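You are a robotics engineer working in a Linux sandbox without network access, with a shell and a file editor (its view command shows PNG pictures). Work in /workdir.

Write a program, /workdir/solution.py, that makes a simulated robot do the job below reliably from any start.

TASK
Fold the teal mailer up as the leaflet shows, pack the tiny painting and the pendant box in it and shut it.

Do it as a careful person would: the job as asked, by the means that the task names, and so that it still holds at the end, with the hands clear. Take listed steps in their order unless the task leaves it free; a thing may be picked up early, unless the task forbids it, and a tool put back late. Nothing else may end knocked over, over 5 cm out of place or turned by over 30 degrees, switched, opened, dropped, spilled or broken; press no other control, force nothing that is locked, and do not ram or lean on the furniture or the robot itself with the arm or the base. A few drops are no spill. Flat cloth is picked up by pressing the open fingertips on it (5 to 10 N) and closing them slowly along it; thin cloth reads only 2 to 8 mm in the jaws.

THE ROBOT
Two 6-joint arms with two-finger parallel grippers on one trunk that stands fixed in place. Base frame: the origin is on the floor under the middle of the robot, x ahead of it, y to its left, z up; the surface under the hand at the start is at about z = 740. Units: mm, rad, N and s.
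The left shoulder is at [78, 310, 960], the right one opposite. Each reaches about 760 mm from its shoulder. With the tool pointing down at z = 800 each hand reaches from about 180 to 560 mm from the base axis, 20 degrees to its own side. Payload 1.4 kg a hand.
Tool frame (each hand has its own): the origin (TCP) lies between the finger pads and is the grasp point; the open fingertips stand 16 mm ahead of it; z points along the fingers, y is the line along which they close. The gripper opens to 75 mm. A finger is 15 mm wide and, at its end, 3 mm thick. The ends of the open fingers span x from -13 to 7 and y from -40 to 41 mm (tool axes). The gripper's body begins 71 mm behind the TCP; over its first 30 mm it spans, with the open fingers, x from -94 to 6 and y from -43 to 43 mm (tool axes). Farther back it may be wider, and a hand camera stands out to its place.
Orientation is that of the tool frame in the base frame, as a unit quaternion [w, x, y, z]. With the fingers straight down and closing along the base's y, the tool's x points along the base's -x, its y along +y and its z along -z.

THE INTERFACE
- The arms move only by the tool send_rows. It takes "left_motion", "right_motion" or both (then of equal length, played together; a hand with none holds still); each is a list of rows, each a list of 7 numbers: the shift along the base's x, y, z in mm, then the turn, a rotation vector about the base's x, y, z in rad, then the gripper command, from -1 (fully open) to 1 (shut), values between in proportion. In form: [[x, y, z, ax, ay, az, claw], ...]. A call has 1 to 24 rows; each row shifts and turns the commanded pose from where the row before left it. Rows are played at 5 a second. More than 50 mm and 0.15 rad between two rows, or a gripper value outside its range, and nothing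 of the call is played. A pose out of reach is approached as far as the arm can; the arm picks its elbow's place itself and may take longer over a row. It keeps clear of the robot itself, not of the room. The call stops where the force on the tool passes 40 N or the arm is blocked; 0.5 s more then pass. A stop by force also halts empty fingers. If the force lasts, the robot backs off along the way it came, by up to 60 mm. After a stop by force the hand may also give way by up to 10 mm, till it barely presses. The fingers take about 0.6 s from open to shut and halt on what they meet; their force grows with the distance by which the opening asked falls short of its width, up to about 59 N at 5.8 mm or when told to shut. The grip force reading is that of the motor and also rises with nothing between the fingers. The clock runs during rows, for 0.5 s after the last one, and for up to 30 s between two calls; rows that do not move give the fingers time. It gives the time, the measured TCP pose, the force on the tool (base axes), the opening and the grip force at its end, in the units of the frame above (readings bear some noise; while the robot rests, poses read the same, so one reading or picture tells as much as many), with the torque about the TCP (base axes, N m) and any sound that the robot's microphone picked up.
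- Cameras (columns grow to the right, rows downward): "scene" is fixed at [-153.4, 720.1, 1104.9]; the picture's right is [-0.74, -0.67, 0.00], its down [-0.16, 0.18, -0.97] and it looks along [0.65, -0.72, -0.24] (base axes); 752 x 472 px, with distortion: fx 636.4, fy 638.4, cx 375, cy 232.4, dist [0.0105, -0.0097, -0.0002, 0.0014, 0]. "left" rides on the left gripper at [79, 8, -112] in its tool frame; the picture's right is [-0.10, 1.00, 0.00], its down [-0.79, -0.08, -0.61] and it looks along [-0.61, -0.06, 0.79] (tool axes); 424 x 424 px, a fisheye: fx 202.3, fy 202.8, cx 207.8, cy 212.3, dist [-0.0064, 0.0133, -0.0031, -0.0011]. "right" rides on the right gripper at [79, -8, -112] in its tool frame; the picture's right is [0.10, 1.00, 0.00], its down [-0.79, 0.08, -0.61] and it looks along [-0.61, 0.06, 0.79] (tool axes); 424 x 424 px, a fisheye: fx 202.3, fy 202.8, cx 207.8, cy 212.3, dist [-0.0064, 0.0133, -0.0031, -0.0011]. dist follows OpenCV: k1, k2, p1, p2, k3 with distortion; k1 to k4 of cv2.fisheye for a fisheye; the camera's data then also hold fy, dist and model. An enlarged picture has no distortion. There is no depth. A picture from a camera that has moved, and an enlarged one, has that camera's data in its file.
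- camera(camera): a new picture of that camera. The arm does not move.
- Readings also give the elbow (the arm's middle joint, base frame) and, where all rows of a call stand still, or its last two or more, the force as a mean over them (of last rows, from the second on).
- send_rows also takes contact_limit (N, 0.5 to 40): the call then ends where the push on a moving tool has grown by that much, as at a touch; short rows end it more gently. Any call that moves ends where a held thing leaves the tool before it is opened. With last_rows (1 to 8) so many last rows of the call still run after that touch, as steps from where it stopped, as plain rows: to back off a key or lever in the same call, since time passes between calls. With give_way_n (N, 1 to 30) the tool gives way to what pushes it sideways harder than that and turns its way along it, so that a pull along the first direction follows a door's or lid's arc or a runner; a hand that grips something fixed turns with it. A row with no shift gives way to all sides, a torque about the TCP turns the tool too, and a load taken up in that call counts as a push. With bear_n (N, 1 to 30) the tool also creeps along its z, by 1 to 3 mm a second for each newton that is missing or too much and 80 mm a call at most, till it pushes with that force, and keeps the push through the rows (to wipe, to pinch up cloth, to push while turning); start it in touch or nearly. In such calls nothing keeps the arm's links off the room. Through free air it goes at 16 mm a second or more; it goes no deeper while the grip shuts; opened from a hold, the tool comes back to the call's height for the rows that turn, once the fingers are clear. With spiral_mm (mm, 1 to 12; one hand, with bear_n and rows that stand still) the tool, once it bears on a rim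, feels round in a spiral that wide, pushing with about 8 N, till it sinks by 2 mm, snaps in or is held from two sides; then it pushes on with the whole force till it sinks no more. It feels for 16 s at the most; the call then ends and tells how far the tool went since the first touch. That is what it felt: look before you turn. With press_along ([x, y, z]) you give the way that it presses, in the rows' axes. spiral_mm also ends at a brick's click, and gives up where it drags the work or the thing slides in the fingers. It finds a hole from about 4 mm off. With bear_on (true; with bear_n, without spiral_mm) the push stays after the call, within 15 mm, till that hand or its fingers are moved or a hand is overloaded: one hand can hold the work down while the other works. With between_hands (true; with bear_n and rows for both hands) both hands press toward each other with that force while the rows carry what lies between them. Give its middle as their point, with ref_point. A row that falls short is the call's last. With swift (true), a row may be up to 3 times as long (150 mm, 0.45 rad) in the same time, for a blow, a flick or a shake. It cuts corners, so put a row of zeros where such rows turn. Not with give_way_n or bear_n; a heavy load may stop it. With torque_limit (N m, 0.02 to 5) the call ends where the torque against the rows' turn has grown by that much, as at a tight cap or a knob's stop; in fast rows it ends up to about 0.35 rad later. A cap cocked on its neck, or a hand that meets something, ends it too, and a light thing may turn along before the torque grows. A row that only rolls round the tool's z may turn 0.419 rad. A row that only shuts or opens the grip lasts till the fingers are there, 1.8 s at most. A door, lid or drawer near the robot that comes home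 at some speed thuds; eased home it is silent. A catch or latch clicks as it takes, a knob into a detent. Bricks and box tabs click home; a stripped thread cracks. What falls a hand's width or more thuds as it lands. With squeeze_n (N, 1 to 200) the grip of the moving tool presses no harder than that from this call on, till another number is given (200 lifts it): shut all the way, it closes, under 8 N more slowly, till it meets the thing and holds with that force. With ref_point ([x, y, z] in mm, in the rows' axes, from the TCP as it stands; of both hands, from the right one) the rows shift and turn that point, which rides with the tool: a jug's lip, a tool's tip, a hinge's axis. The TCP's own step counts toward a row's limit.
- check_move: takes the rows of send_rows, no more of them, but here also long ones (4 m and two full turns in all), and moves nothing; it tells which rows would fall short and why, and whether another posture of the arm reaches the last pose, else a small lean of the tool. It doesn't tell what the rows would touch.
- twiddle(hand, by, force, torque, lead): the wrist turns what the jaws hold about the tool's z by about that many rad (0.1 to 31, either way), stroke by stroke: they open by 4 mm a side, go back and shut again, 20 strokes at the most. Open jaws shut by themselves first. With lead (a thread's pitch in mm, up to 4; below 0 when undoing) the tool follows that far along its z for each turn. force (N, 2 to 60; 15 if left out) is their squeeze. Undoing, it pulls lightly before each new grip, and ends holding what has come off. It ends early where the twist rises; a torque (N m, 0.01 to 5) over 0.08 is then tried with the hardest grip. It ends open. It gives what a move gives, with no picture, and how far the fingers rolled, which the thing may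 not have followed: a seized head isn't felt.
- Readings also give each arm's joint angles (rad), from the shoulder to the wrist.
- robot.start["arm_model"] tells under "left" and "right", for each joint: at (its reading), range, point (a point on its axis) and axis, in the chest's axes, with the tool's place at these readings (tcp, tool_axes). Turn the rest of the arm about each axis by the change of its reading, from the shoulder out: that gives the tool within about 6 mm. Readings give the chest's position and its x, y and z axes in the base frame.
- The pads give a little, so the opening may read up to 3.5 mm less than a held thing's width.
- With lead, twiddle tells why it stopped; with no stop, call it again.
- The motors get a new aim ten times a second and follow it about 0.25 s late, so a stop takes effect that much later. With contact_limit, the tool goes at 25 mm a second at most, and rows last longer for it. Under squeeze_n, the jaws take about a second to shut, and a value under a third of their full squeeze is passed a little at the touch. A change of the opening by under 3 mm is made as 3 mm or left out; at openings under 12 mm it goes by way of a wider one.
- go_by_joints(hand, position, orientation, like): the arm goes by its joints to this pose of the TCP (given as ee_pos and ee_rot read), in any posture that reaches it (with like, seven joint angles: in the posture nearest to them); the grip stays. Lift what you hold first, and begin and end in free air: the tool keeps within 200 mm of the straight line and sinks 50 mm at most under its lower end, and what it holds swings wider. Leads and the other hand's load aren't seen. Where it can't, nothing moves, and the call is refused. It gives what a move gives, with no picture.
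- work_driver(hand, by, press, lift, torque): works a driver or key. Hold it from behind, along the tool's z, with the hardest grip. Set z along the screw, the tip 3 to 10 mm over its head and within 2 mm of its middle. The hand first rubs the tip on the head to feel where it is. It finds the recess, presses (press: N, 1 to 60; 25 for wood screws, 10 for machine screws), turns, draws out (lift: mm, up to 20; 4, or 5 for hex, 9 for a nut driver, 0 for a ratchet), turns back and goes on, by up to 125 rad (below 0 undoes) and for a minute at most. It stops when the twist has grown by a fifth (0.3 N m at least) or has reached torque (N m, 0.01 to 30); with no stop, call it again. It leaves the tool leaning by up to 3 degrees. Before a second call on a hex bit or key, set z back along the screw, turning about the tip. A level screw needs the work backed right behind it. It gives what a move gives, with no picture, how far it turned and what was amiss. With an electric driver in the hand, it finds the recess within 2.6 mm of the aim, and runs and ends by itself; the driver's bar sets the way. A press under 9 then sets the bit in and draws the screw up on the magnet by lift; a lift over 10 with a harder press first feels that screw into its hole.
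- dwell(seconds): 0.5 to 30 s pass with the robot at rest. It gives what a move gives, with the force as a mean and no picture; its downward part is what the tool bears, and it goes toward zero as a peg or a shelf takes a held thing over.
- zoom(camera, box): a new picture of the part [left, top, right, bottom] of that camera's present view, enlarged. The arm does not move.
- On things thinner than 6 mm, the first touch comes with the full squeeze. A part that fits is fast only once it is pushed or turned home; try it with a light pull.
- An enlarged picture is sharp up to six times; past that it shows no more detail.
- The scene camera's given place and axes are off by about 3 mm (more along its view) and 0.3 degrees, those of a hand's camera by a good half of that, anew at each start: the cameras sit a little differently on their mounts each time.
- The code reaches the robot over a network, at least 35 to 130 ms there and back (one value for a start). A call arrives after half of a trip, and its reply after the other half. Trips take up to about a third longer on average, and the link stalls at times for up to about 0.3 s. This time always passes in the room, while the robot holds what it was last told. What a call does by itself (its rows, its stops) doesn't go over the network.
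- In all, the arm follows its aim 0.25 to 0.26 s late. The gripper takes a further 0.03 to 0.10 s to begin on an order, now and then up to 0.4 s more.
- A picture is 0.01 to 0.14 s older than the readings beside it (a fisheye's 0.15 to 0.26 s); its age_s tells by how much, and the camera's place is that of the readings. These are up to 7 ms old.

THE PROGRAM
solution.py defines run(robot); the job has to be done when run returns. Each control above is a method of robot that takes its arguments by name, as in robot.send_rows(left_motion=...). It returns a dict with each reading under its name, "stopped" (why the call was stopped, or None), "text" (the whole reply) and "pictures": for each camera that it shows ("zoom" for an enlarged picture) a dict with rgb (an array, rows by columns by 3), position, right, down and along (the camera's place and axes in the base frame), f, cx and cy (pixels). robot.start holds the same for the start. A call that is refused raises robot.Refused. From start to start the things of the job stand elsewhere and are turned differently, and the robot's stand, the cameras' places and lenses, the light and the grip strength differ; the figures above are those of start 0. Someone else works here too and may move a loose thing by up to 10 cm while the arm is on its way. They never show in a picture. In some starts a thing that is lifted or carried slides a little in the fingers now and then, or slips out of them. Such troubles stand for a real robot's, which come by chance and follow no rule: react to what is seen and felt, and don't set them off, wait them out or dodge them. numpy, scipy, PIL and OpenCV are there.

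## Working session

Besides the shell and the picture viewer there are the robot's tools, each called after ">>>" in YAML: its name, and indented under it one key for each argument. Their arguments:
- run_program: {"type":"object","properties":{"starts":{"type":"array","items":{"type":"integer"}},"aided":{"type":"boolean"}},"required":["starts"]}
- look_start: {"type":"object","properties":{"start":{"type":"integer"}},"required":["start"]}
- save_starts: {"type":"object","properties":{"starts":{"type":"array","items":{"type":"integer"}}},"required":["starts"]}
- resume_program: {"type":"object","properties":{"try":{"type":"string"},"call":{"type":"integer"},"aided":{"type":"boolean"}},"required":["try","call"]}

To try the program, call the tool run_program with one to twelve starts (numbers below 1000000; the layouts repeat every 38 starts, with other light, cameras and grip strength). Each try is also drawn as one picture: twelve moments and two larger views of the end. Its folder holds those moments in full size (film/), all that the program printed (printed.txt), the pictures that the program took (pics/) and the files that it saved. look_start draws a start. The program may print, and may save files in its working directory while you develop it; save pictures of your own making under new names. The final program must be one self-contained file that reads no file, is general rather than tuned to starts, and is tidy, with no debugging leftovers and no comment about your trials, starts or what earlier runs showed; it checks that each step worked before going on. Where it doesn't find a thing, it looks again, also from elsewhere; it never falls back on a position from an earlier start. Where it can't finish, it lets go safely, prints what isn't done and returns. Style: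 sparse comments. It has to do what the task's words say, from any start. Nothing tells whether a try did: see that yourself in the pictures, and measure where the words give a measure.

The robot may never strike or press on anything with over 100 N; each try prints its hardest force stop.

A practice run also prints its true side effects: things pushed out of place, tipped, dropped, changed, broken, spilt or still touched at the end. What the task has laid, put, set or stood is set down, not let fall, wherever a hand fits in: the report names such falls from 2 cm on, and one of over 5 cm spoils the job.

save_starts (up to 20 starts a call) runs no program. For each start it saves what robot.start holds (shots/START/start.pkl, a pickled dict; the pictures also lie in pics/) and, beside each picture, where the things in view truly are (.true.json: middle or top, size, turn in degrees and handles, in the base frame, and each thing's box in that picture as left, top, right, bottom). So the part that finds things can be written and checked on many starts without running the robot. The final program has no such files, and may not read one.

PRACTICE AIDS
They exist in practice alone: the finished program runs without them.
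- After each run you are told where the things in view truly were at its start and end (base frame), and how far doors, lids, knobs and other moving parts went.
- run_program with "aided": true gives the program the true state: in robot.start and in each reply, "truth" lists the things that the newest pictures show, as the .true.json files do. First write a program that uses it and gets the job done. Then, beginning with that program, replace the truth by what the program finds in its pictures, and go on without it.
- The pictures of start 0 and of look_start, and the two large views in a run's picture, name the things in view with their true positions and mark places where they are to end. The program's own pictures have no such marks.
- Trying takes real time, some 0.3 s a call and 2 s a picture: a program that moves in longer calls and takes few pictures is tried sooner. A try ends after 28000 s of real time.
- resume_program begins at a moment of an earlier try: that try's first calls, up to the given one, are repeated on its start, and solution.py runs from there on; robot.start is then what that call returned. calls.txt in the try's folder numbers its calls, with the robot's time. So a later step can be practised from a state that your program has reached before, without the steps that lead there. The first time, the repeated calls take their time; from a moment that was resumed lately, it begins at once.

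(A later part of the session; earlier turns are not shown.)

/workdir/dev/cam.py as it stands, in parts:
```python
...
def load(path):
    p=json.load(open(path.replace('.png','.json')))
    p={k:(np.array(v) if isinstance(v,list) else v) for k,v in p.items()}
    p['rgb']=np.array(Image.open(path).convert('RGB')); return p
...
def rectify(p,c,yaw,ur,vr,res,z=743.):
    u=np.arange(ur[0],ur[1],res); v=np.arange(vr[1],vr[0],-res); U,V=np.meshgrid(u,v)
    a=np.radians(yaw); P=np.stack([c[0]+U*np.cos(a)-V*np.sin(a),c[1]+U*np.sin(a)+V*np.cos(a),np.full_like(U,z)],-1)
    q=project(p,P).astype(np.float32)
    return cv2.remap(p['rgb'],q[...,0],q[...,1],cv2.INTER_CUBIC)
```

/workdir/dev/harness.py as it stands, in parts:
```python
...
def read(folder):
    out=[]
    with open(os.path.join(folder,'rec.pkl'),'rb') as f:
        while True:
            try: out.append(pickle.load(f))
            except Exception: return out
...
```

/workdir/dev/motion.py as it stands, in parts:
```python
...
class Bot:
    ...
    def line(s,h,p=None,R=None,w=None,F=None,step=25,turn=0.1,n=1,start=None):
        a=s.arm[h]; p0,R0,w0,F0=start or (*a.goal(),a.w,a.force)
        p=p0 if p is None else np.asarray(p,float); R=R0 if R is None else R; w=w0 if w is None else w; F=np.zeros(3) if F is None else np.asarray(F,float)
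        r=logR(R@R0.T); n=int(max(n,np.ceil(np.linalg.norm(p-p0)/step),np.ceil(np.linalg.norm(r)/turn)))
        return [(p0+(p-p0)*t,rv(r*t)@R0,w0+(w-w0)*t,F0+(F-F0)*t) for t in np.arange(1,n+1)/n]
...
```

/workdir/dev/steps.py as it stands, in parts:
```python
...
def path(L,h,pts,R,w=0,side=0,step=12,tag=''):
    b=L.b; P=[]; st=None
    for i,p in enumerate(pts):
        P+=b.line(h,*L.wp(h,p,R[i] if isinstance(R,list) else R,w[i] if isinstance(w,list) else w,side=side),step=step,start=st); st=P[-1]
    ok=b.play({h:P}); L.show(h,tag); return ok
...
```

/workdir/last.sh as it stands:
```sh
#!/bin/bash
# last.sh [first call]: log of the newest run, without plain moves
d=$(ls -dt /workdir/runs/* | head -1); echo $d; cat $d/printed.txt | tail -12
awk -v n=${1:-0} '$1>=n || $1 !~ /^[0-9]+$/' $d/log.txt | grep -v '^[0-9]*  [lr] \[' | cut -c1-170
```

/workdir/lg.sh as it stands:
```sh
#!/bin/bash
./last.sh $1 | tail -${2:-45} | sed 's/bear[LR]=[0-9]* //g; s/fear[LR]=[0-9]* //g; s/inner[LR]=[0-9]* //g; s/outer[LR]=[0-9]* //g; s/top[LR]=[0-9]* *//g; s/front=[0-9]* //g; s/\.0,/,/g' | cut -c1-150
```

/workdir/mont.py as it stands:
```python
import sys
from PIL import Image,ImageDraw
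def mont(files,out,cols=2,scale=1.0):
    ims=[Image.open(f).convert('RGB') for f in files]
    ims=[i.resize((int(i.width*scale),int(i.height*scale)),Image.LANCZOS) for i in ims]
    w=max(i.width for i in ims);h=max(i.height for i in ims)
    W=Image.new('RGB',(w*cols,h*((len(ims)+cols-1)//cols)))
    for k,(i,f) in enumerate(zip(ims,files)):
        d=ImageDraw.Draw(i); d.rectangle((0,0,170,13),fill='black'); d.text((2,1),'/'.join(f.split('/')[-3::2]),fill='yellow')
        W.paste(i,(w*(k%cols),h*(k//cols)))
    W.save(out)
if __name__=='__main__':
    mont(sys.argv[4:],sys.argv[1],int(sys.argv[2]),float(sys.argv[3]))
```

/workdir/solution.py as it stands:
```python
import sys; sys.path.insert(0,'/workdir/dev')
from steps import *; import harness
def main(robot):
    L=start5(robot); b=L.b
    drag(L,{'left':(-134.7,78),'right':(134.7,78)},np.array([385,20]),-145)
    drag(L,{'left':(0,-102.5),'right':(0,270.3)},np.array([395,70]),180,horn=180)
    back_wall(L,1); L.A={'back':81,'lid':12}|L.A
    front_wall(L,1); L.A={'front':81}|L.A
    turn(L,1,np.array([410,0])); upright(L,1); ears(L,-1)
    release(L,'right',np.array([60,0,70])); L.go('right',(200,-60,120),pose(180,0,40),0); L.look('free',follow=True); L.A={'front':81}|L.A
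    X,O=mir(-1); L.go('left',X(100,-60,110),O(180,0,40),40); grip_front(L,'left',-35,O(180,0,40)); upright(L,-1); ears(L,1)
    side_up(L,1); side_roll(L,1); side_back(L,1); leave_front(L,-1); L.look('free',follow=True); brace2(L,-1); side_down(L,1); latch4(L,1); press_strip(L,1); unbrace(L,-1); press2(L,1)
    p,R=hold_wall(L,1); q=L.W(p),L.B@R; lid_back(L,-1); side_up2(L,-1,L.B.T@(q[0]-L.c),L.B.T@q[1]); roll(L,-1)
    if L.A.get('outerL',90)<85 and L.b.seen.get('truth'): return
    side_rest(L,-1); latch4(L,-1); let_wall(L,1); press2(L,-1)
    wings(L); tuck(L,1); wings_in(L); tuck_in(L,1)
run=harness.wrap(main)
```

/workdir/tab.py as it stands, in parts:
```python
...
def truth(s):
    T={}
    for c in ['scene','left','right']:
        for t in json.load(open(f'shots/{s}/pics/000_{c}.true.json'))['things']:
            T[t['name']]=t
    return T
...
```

>>> resume_program:
  try: "062_start5"
  call: 311
  aided: true

```text
start 5: the program ran to its end; ended at 593 s after 34 calls; force stops 0; side effects: none; picture: runs/063_start5/film.png
truly, at the start (base frame, mm): teal mailer middle [424.0, -20.0, 741.0], turned -95.0 degrees; tiny painting middle [520.0, 312.0, 748.0], turned -130.0 degrees; teal mailer inside top [428.0, -20.0, 743.0], turned -95.0 degrees; pendant box middle [666.0, -204.0, 749.0], turned -121.0 degrees; teal mailer right inner wall middle [408.0, -202.0, 741.0], turned to 0.0 degrees (shut 90.0, open 0.0); teal mailer right wall top middle [411.0, -170.0, 741.0], turned to 0.0 degrees (shut 90.0, open 0.0); teal mailer left inner wall middle [440.0, 162.0, 741.0], turned to 0.0 degrees (shut 90.0, open 0.0); teal mailer right front ear middle [333.0, -121.0, 741.0], turned to -0.0 degrees (shut 90.0, open 0.0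); teal mailer right outer wall middle [414.0, -137.0, 741.0], turned to -0.0 degrees (shut 90.0, open 0.0); teal mailer left wall top middle [437.0, 130.0, 741.0], turned to 0.0 degrees (shut 90.0, open 0.0); teal mailer left front ear middle [352.0, 96.0, 741.0], turned to -0.0 degrees (shut 90.0, open 0.0)
truly, at the end (base frame, mm): teal mailer middle [440.0, -6.0, 741.0], turned -77.0 degrees; tiny painting middle [520.0, 312.0, 748.0], turned -130.0 degrees; teal mailer inside top [444.0, -5.0, 743.0], turned -77.0 degrees; pendant box middle [666.0, -204.0, 749.0], turned -121.0 degrees; teal mailer lid middle [441.0, -6.0, 798.0], turned to 91.5 degrees (shut 90.0, open 0.0); teal mailer left wall top middle [421.0, 77.0, 800.0], turned to 90.7 degrees (shut 90.0, open 0.0); teal mailer right wall top middle [460.0, -89.0, 801.0], turned to 87.9 degrees (shut 90.0, open 0.0); teal mailer left outer wall middle [420.0, 80.0, 771.0], turned to 89.5 degrees (shut 90.0, open 0.0); teal mailer right lid wing middle [459.0, -81.0, 777.0], turned to 88.9 degrees (shut 90.0, open 0.0); teal mailer left lid wing middle [423.0, 70.0, 777.0], turned to 88.9 degrees (shut 90.0, open 0.0); teal mailer left inner wall middle [422.0, 73.0, 771.0], turned to 88.6 degrees (shut 90.0, open 0.0); teal mailer front wall middle [387.0, -18.0, 771.0], turned to 89.3 degrees (shut 90.0, open 0.0); teal mailer tuck flap middle [390.0, -18.0, 770.0], turned to 88.1 degrees (shut 90.0, open 0.0); teal mailer right inner wall middle [459.0, -85.0, 772.0], turned to 91.4 degrees (shut 90.0, open 0.0); teal mailer right outer wall middle [461.0, -92.0, 771.0], turned to 89.5 degrees (shut 90.0, open 0.0); teal mailer back wall middle [492.0, 6.0, 771.0], turned to 91.1 degrees (shut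 90.0, open 0.0)
truly, parts that move: teal mailer right inner wall turns from 90 (shut) to 0 (open) degrees: 0 at the start, 0 to 91.4 on the way, 91.4 at the end; teal mailer right wall top turns from 90 (shut) to 0 (open) degrees: 0 at the start, 0 to 87.9 on the way, 87.9 at the end; teal mailer left inner wall turns from 90 (shut) to 0 (open) degrees: 0 at the start, 0 to 88.6 on the way, 88.6 at the end; teal mailer right front ear turns from 90 (shut) to 0 (open) degrees: -0 at the start, -0 to -0 on the way, -0 at the end; teal mailer right outer wall turns from 90 (shut) to 0 (open) degrees: -0 at the start, -0 to 89.5 on the way, 89.5 at the end; teal mailer left wall top turns from 90 (shut) to 0 (open) degrees: 0 at the start, 0 to 90.8 on the way, 90.7 at the end; teal mailer left front ear turns from 90 (shut) to 0 (open) degrees: -0 at the start, -0 to -0 on the way, -0 at the end; teal mailer left lid wing turns from 90 (shut) to 0 (open) degrees: 100.1 at the start, 87.5 to 100.1 on the way, 88.9 at the end
```

```bash
cd /workdir && ./lg.sh 312; python3 mont.py v/a.png 4 0.45 runs/063_start5/pics/*zoom.png
```

```text
/workdir/runs/063_start5
STOP stopped in row 1 (left hand): the held thing left the tool; the commanded pose is now the measured one
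315     above ([443, 2, 742.0], -75, 0) back=91 lid=42 tuck=69 wingL=88 wingR=88
316 vee r [  4.6 -32.2 126.2] err [-3.4 -1.8 -2.7] F [-0.2 -0.3  2.8] w 40.7
317     vee ([442, 2, 741.0], -76, 0) back=91 lid=45 tuck=63 wingL=88 wingR=88
319     one hand ([442, 2, 741.0], -76, 0) back=91 lid=46 tuck=64 wingL=88 wingR=88
322 on wall l [-84.5  -8.8  60.5] err [-1.5  1.2 -3.5] F [-2.1 -0.   9.1] w 0.0
323     on wall ([444, -1, 741.0], -77, 0) back=91 lid=46 tuck=64 wingL=88 wingR=88
324 90 r [  6.  -23.5 107.5] err [-2.  -2.9 -1.3] F [-0.4 -6.6  3.4] w 54.2
325     90 ([444, -1, 741.0], -77, 0) back=91 lid=47 tuck=89 wingL=89 wingR=88
326 118 r [  7.9 -17.8  99.9] err [-0.1 -8.   4. ] F [-1.6 -0.1  5.6] w 52.0
327     118 ([444, -1, 741.0], -77, 0) back=91 lid=51 tuck=102 wingL=89 wingR=88
328 60 r [  7.7 -21.8  86.9] err [-0.3 -5.3  0.9] F [-0.6  0.1  4. ] w 48.8
329     60 ([444, -1, 741.0], -77, 0) back=91 lid=62 tuck=108 wingL=89 wingR=88
330 70 r [  7.  -25.6  76.8] err [-1.  -1.  -1.1] F [ 0.7 -3.1  6.2] w 40.7
331     70 ([444, -1, 741.0], -77, 0) back=91 lid=70 tuck=117 wingL=89 wingR=88
334     let go ([444, -1, 741.0], -76, 0) back=91 lid=70 tuck=103 wingL=89 wingR=88
337     free ([444, -2, 741.0], -76, 0) back=91 lid=70 tuck=103 wingL=88 wingR=88
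339 shut r [  3.9 -37.5  60. ] err [ 3.9 -6.5 -3.5] F [ 1.8 -1.7 14.8] w 0.0
340     shut ([441, -4, 741.0], -77, 0) back=91 lid=91 tuck=88 wingL=89 wingR=89
343     free ([440, -6, 741.0], -77, 0) back=91 lid=92 tuck=88 wingL=89 wingR=89
345     later ([440, -6, 741.0], -77, 0) back=91 lid=92 tuck=88 wingL=89 wingR=89
```

View /workdir/v/a.png

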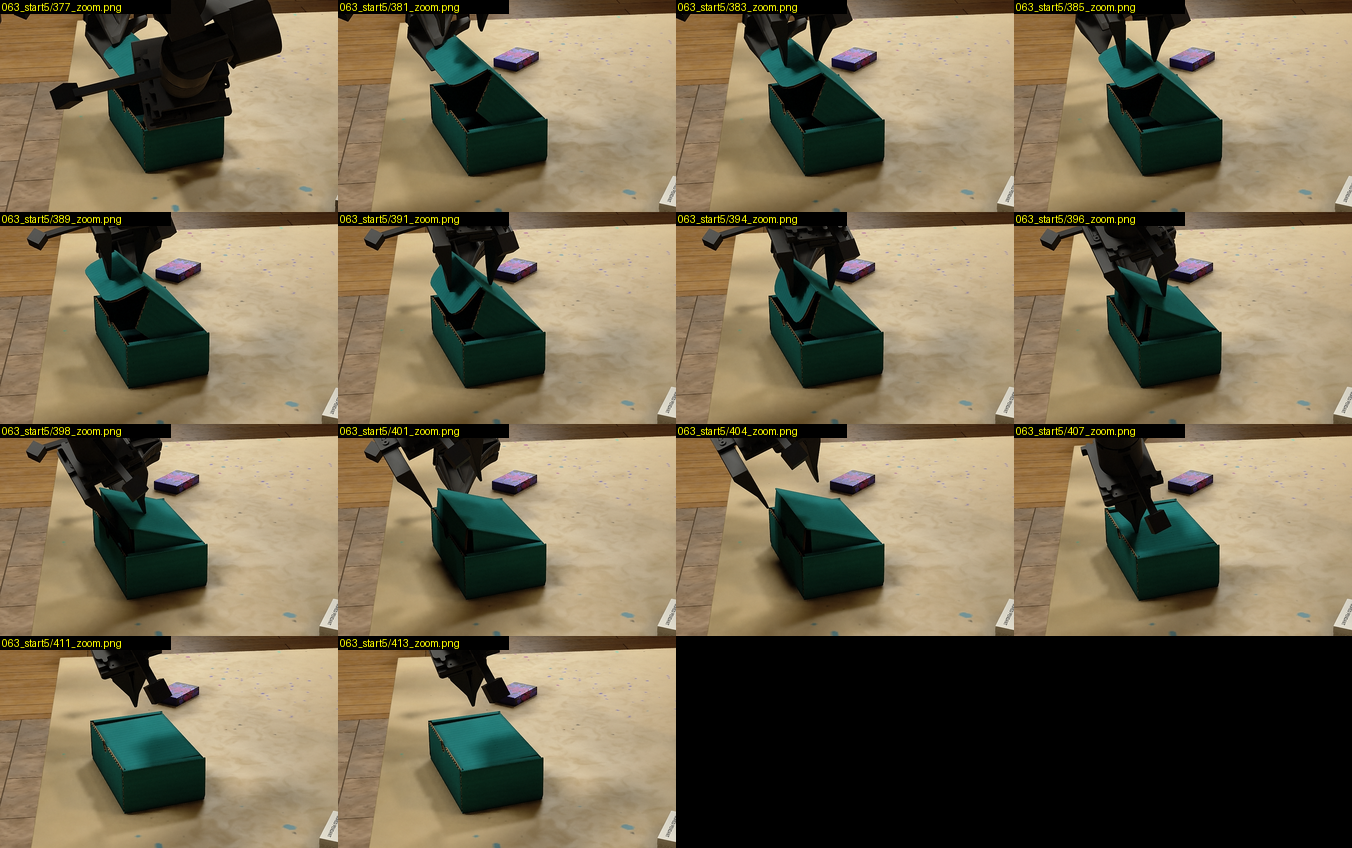

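```bash
cd /workdir
cp solution.py v/sol_063.py; cp dev/steps.py v/steps_063.py; cat tab.py; ls *.py v | head -80; python3 - <<'E'
import json,numpy as np
from tab import truth
for n in range(38):
    c=json.load(open(f'shots/{n}/pics/000_scene.json')); T=truth(n)
    if n==0: print(list(T)); print(T['tiny painting']); print([ (k,v) for k,v in T.items() if 'leaf' in k])
    print(n,np.round(c['position']),np.round(c['along'],2),round(c['f']),end=' | ' if n%2==0 else '\n')
E
```

```text
import json,pickle,numpy as np
def truth(s):
    T={}
    for c in ['scene','left','right']:
        for t in json.load(open(f'shots/{s}/pics/000_{c}.true.json'))['things']:
            T[t['name']]=t
    return T
if __name__=='__main__':
  names=set()
  for s in range(38):
    T=truth(s); names|=set(T)
    d=pickle.load(open(f'shots/{s}/start.pkl','rb'))
    f=lambda n:(T[n]['centre'],T[n]['size'],T[n]['yaw']) if n in T else None
    print(s,f('teal mailer'),f('tiny painting'),f('pendant box'),d['pictures']['scene']['position'])
  print(sorted(names))
dry.py
dry2.py
fit0.py
mont.py
plot.py
snap.py
solution.py
t.py
t2.py
tab.py

v:
a.png
b.png
c.png
f0.png
f1.png
f2.png
f3.png
m0.png
m1.png
sol_056.py
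sol_063.py
sol_main.py
steps_063.py
steps_keep.py
['teal mailer', 'tiny painting', 'teal mailer inside', 'pendant box', 'teal mailer right inner wall', 'teal mailer left inner wall', 'teal mailer right wall top']
{'name': 'tiny painting', 'centre': [702.0, 85.0, 748.0], 'size': [76.0, 51.0, 17.0], 'yaw': -174.0, 'tilt': 0, 'foot_top_z': [740.0, 757.0], 'box': [351, 254, 371, 272]}
[]
0 [-153.  720. 1105.] [ 0.65 -0.72 -0.24] 636 | 1 [  195. -1142.  1263.] [ 0.23  0.92 -0.32] 636
2 [ -71. -706. 1305.] [ 0.53  0.73 -0.43] 636 | 3 [ -233. -1050.  1298.] [ 0.55  0.75 -0.36] 636
4 [ -87. -848. 1201.] [ 0.54  0.73 -0.42] 636 | 5 [ 386. -915. 1192.] [ 0.14  0.93 -0.33] 636
6 [ 123. 1089. 1403.] [ 0.26 -0.86 -0.44] 636 | 7 [  33. -785. 1051.] [ 0.51  0.82 -0.25] 636
8 [ 186. -964. 1118.] [ 0.24  0.92 -0.29] 636 | 9 [  160. -1026.  1049.] [ 0.27  0.94 -0.19] 636
10 [ 204. 1016. 1276.] [ 0.19 -0.91 -0.36] 636 | 11 [  76.  841. 1044.] [ 0.4  -0.9  -0.17] 636
12 [ -86. -803. 1254.] [ 0.57  0.72 -0.4 ] 636 | 13 [ 324.  860. 1085.] [ 0.11 -0.96 -0.27] 636
14 [ -104. -1109.  1298.] [ 0.45  0.81 -0.37] 636 | 15 [ 296.  794. 1053.] [ 0.26 -0.94 -0.24] 636
16 [ 170.  980. 1066.] [ 0.27 -0.94 -0.2 ] 636 | 17 [  318. -1271.  1136.] [ 0.09  0.98 -0.2 ] 636
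18 [ 107. -857. 1089.] [ 0.36  0.91 -0.22] 636 | 19 [ 128. -884. 1058.] [ 0.38  0.89 -0.26] 636
20 [ 114. 1110. 1278.] [ 0.21 -0.92 -0.34] 636 | 21 [ 228. 1169. 1395.] [ 0.19 -0.88 -0.44] 636
22 [-338.  381. 1182.] [ 0.87 -0.41 -0.29] 636 | 23 [ 290. -901. 1052.] [ 0.2   0.95 -0.22] 636
24 [1.000e+00 8.120e+02 1.227e+03] [ 0.28 -0.87 -0.42] 621 | 25 [ 266. -957. 1194.] [ 0.22  0.88 -0.42] 636
26 [  49. 1058. 1248.] [ 0.26 -0.91 -0.33] 636 | 27 [ 107.  914. 1114.] [ 0.46 -0.83 -0.3 ] 636
28 [ 201. -153. 1818.] [ 0.08  0.1  -0.99] 455 | 29 [ -241. -1032.  1440.] [ 0.51  0.72 -0.48] 636
30 [  -17. -1171.  1266.] [ 0.32  0.89 -0.34] 636 | 31 [ 267.  717. 1173.] [ 0.32 -0.87 -0.38] 618
32 [ 167. -951. 1078.] [ 0.25  0.94 -0.22] 636 | 33 [ 101.  907. 1102.] [ 0.39 -0.87 -0.3 ] 609
34 [  191. -1189.  1214.] [ 0.2   0.93 -0.29] 636 | 35 [  16.  798. 1056.] [ 0.54 -0.82 -0.19] 636
36 [-139. -980. 1406.] [ 0.43  0.77 -0.46] 636 | 37 [  131. -1153.  1163.] [ 0.26  0.92 -0.28] 636
```

```bash
cd /workdir && cat > t.py <<'E'
import sys; sys.path.insert(0,'dev')
import numpy as np, cv2, pickle
from cam import *; from tab import truth
tiles=[]
for n in range(38):
    p=load(f'shots/{n}/pics/000_scene.png'); im=rectify(p,(450,0),-90,(-620,620),(-400,480),4.4,740.); im=np.ascontiguousarray(im)
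    for x in(200,400,600,800): y=int((480-(x-450))/4.4); cv2.line(im,(0,y),(8,y),(255,0,0),1); cv2.line(im,(137,y),(145,y),(255,0,0),1)
    cv2.putText(im,str(n),(3,14),0,.5,(255,255,0),2); tiles.append(im)
tiles+=[tiles[0]*0]*2
for k in(0,1): cv2.imwrite(f'v/m{k}.png',np.vstack([np.hstack(tiles[k*20+i:k*20+i+5]) for i in range(0,20,5)])[...,::-1])
E
python3 t.py
```

```text
(no output)
```

View /workdir/v/m0.png

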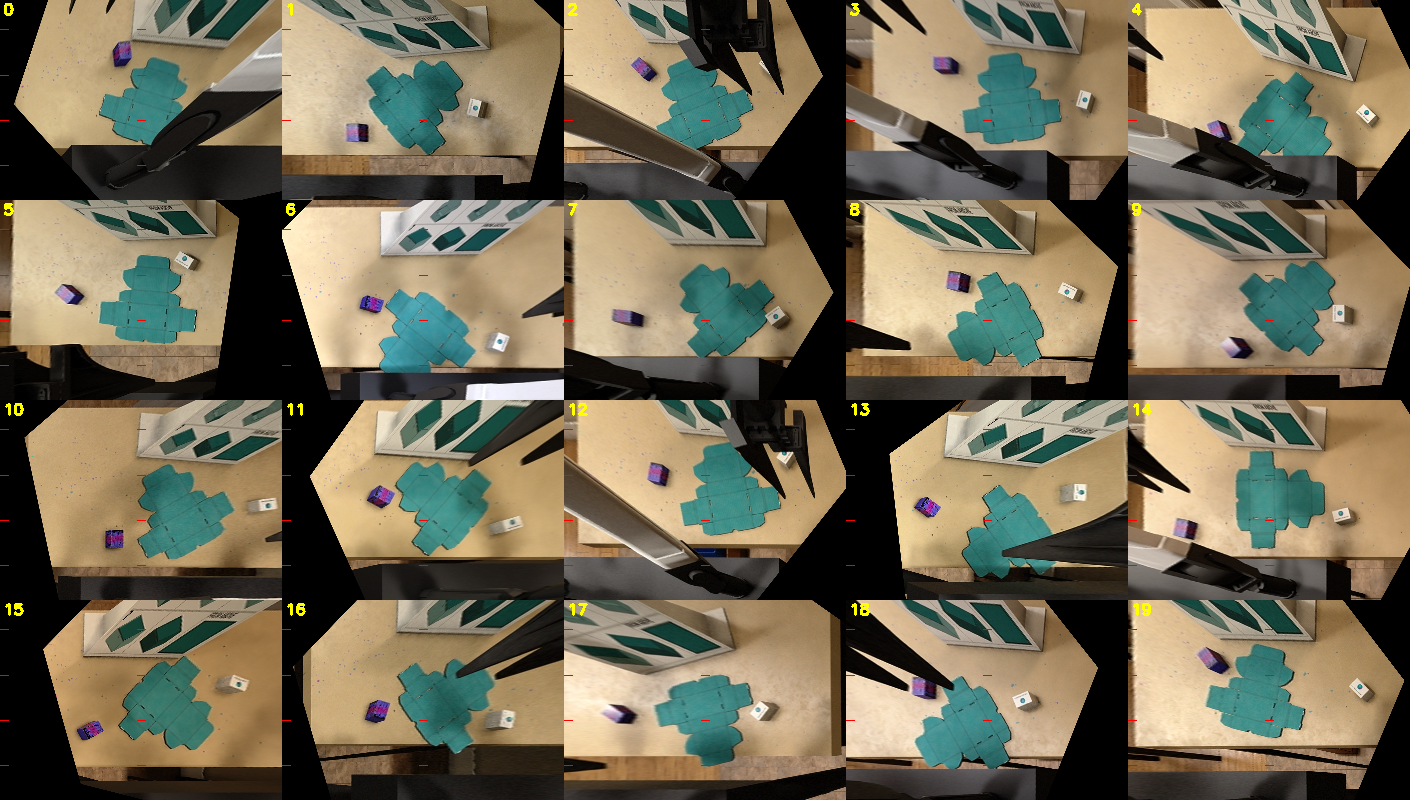

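View /workdir/v/m1.png

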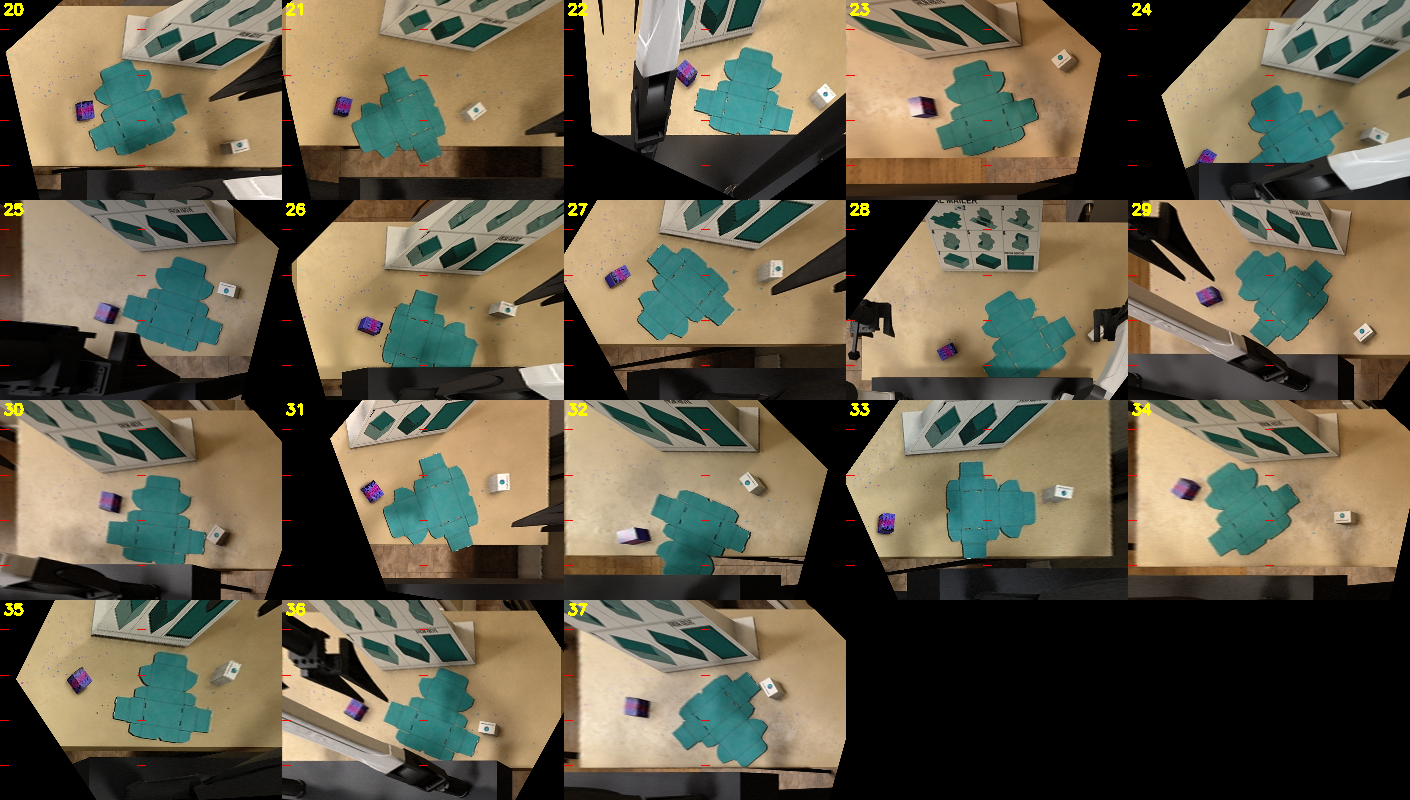

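```bash
cd /workdir && df -h . | tail -1; du -sh runs; python3 - <<'E'
from tab import truth
import json
print({(tuple(truth(n)[k]['size']),tuple(truth(n)[k]['foot_top_z'])) for n in range(38) for k in('tiny painting','pendant box','teal mailer') if k in truth(n)})
print(open('runs/063_start5/pics/377_zoom.json').read()[:600]); print(open('shots/5/pics/000_left.json').read()[:600])
E
grep -h "stopped in\|out of reach" runs/0[3-5]*/log.txt | sed 's/^[0-9]* TEXT//; s/[0-9.]\+/N/g' | sort | uniq -c | sort -rn | head -12; ls runs/009*/pics runs/010*/pics | head -30 | tr '\n' ' '
```

```text
/dev/vda        252G  4.2G   77G   6% /
2.7G	runs
{((76.0, 51.0, 17.0), (740.0, 757.0)), ((176.0, 108.0, 3.0), (740.0, 743.0)), ((70.0, 48.0, 18.0), (740.0, 758.0))}
{"position": [386.0, -915.4, 1191.6], "right": [0.9896, -0.1436, 0.0], "down": [-0.0471, -0.3247, -0.9446], "along": [0.1356, 0.9348, -0.3281], "f": 1576.7, "cx": 486.4, "cy": 99.7, "age_s": 0.049}
{"position": [182.3, 473.6, 1095.1], "right": [0.0905, 0.9959, 0.0007], "down": [0.7913, -0.0724, 0.6072], "along": [0.6047, -0.0544, -0.7946], "f": 202.3, "cx": 207.8, "cy": 212.3, "fy": 202.8, "dist": [-0.0064, 0.0133, -0.0031, -0.0011], "model": "fisheye", "age_s": 0.231}
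      5 STOP stopped in row N (right hand): the held thing left the tool; the commanded pose is now the measured one
      4 STOP stopped in row N (left hand): the held thing left the tool; the commanded pose is now the measured one
      4  stopped in row N (left hand): the held thing left the tool; the commanded pose is now the measured one
      2  right hand out of reach, approached as far as the arm can: row N (row N: the arm would meet the other arm; short by N mm and N rad)
      2  left hand out of reach, approached as far as the arm can: row N (row N: the arm would meet the other arm; short by N mm and N rad)
      1 STOP stopped in row N (left hand): the arm was blocked (hand on the other arm); the commanded pose is now the measured one
      1 STOP stopped in row N (left hand): the arm was blocked (arm near the other arm); the commanded pose is now the measured one
      1  stopped in row N (left hand): the arm was blocked (arm near the other arm); the commanded pose is now the measured one
      1  right hand out of reach, approached as far as the arm can: row N (row N: the arm would meet the robot's body; short by N mm and N rad)
runs/009_start3/pics: 000_left.json 000_left.png 000_right.json 000_right.png 000_scene.json 000_scene.png 006_right.json 006_right.png 016_right.json 016_right.png 026_right.json 026_right.png 035_right.json 035_right.png 045_right.json 045_right.png 054_right.json 054_right.png 064_right.json 064_right.png 073_right.json 073_right.png 083_right.json 083_right.png 092_right.json 092_right.png 102_right.json 102_right.png 111_right.json 
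```

```bash
cd /workdir && f=$(ls runs/009*/pics/*right.png | head -8 | tail -3); python3 mont.py v/a.png 3 1.1 $f
```

```text
(no output)
```

View /workdir/v/a.png

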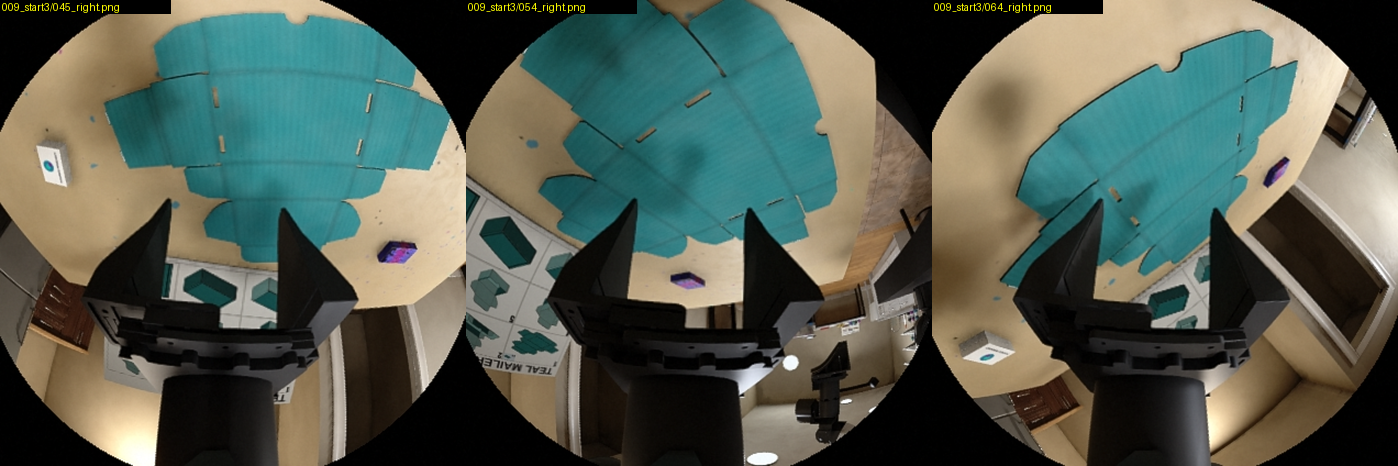

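```bash
cd /workdir; ls; ls dev; wc -l dev/*.py
```

```text
calib.pkl
dev
dry.py
dry2.py
fit0.py
last.sh
lg.sh
mont.py
pics
plot.py
res.sh
runs
shots
snap.py
solution.py
start0
t.py
t2.py
tab.py
v
__pycache__
box.py
cam.py
draw.py
harness.py
kin.py
lab.py
model.py
motion.py
rb.py
resume.json
steps.py
track.py
   31 dev/box.py
   30 dev/cam.py
   36 dev/draw.py
   41 dev/harness.py
   28 dev/kin.py
   40 dev/lab.py
   19 dev/model.py
  124 dev/motion.py
   41 dev/rb.py
  317 dev/steps.py
   46 dev/track.py
  753 total
```

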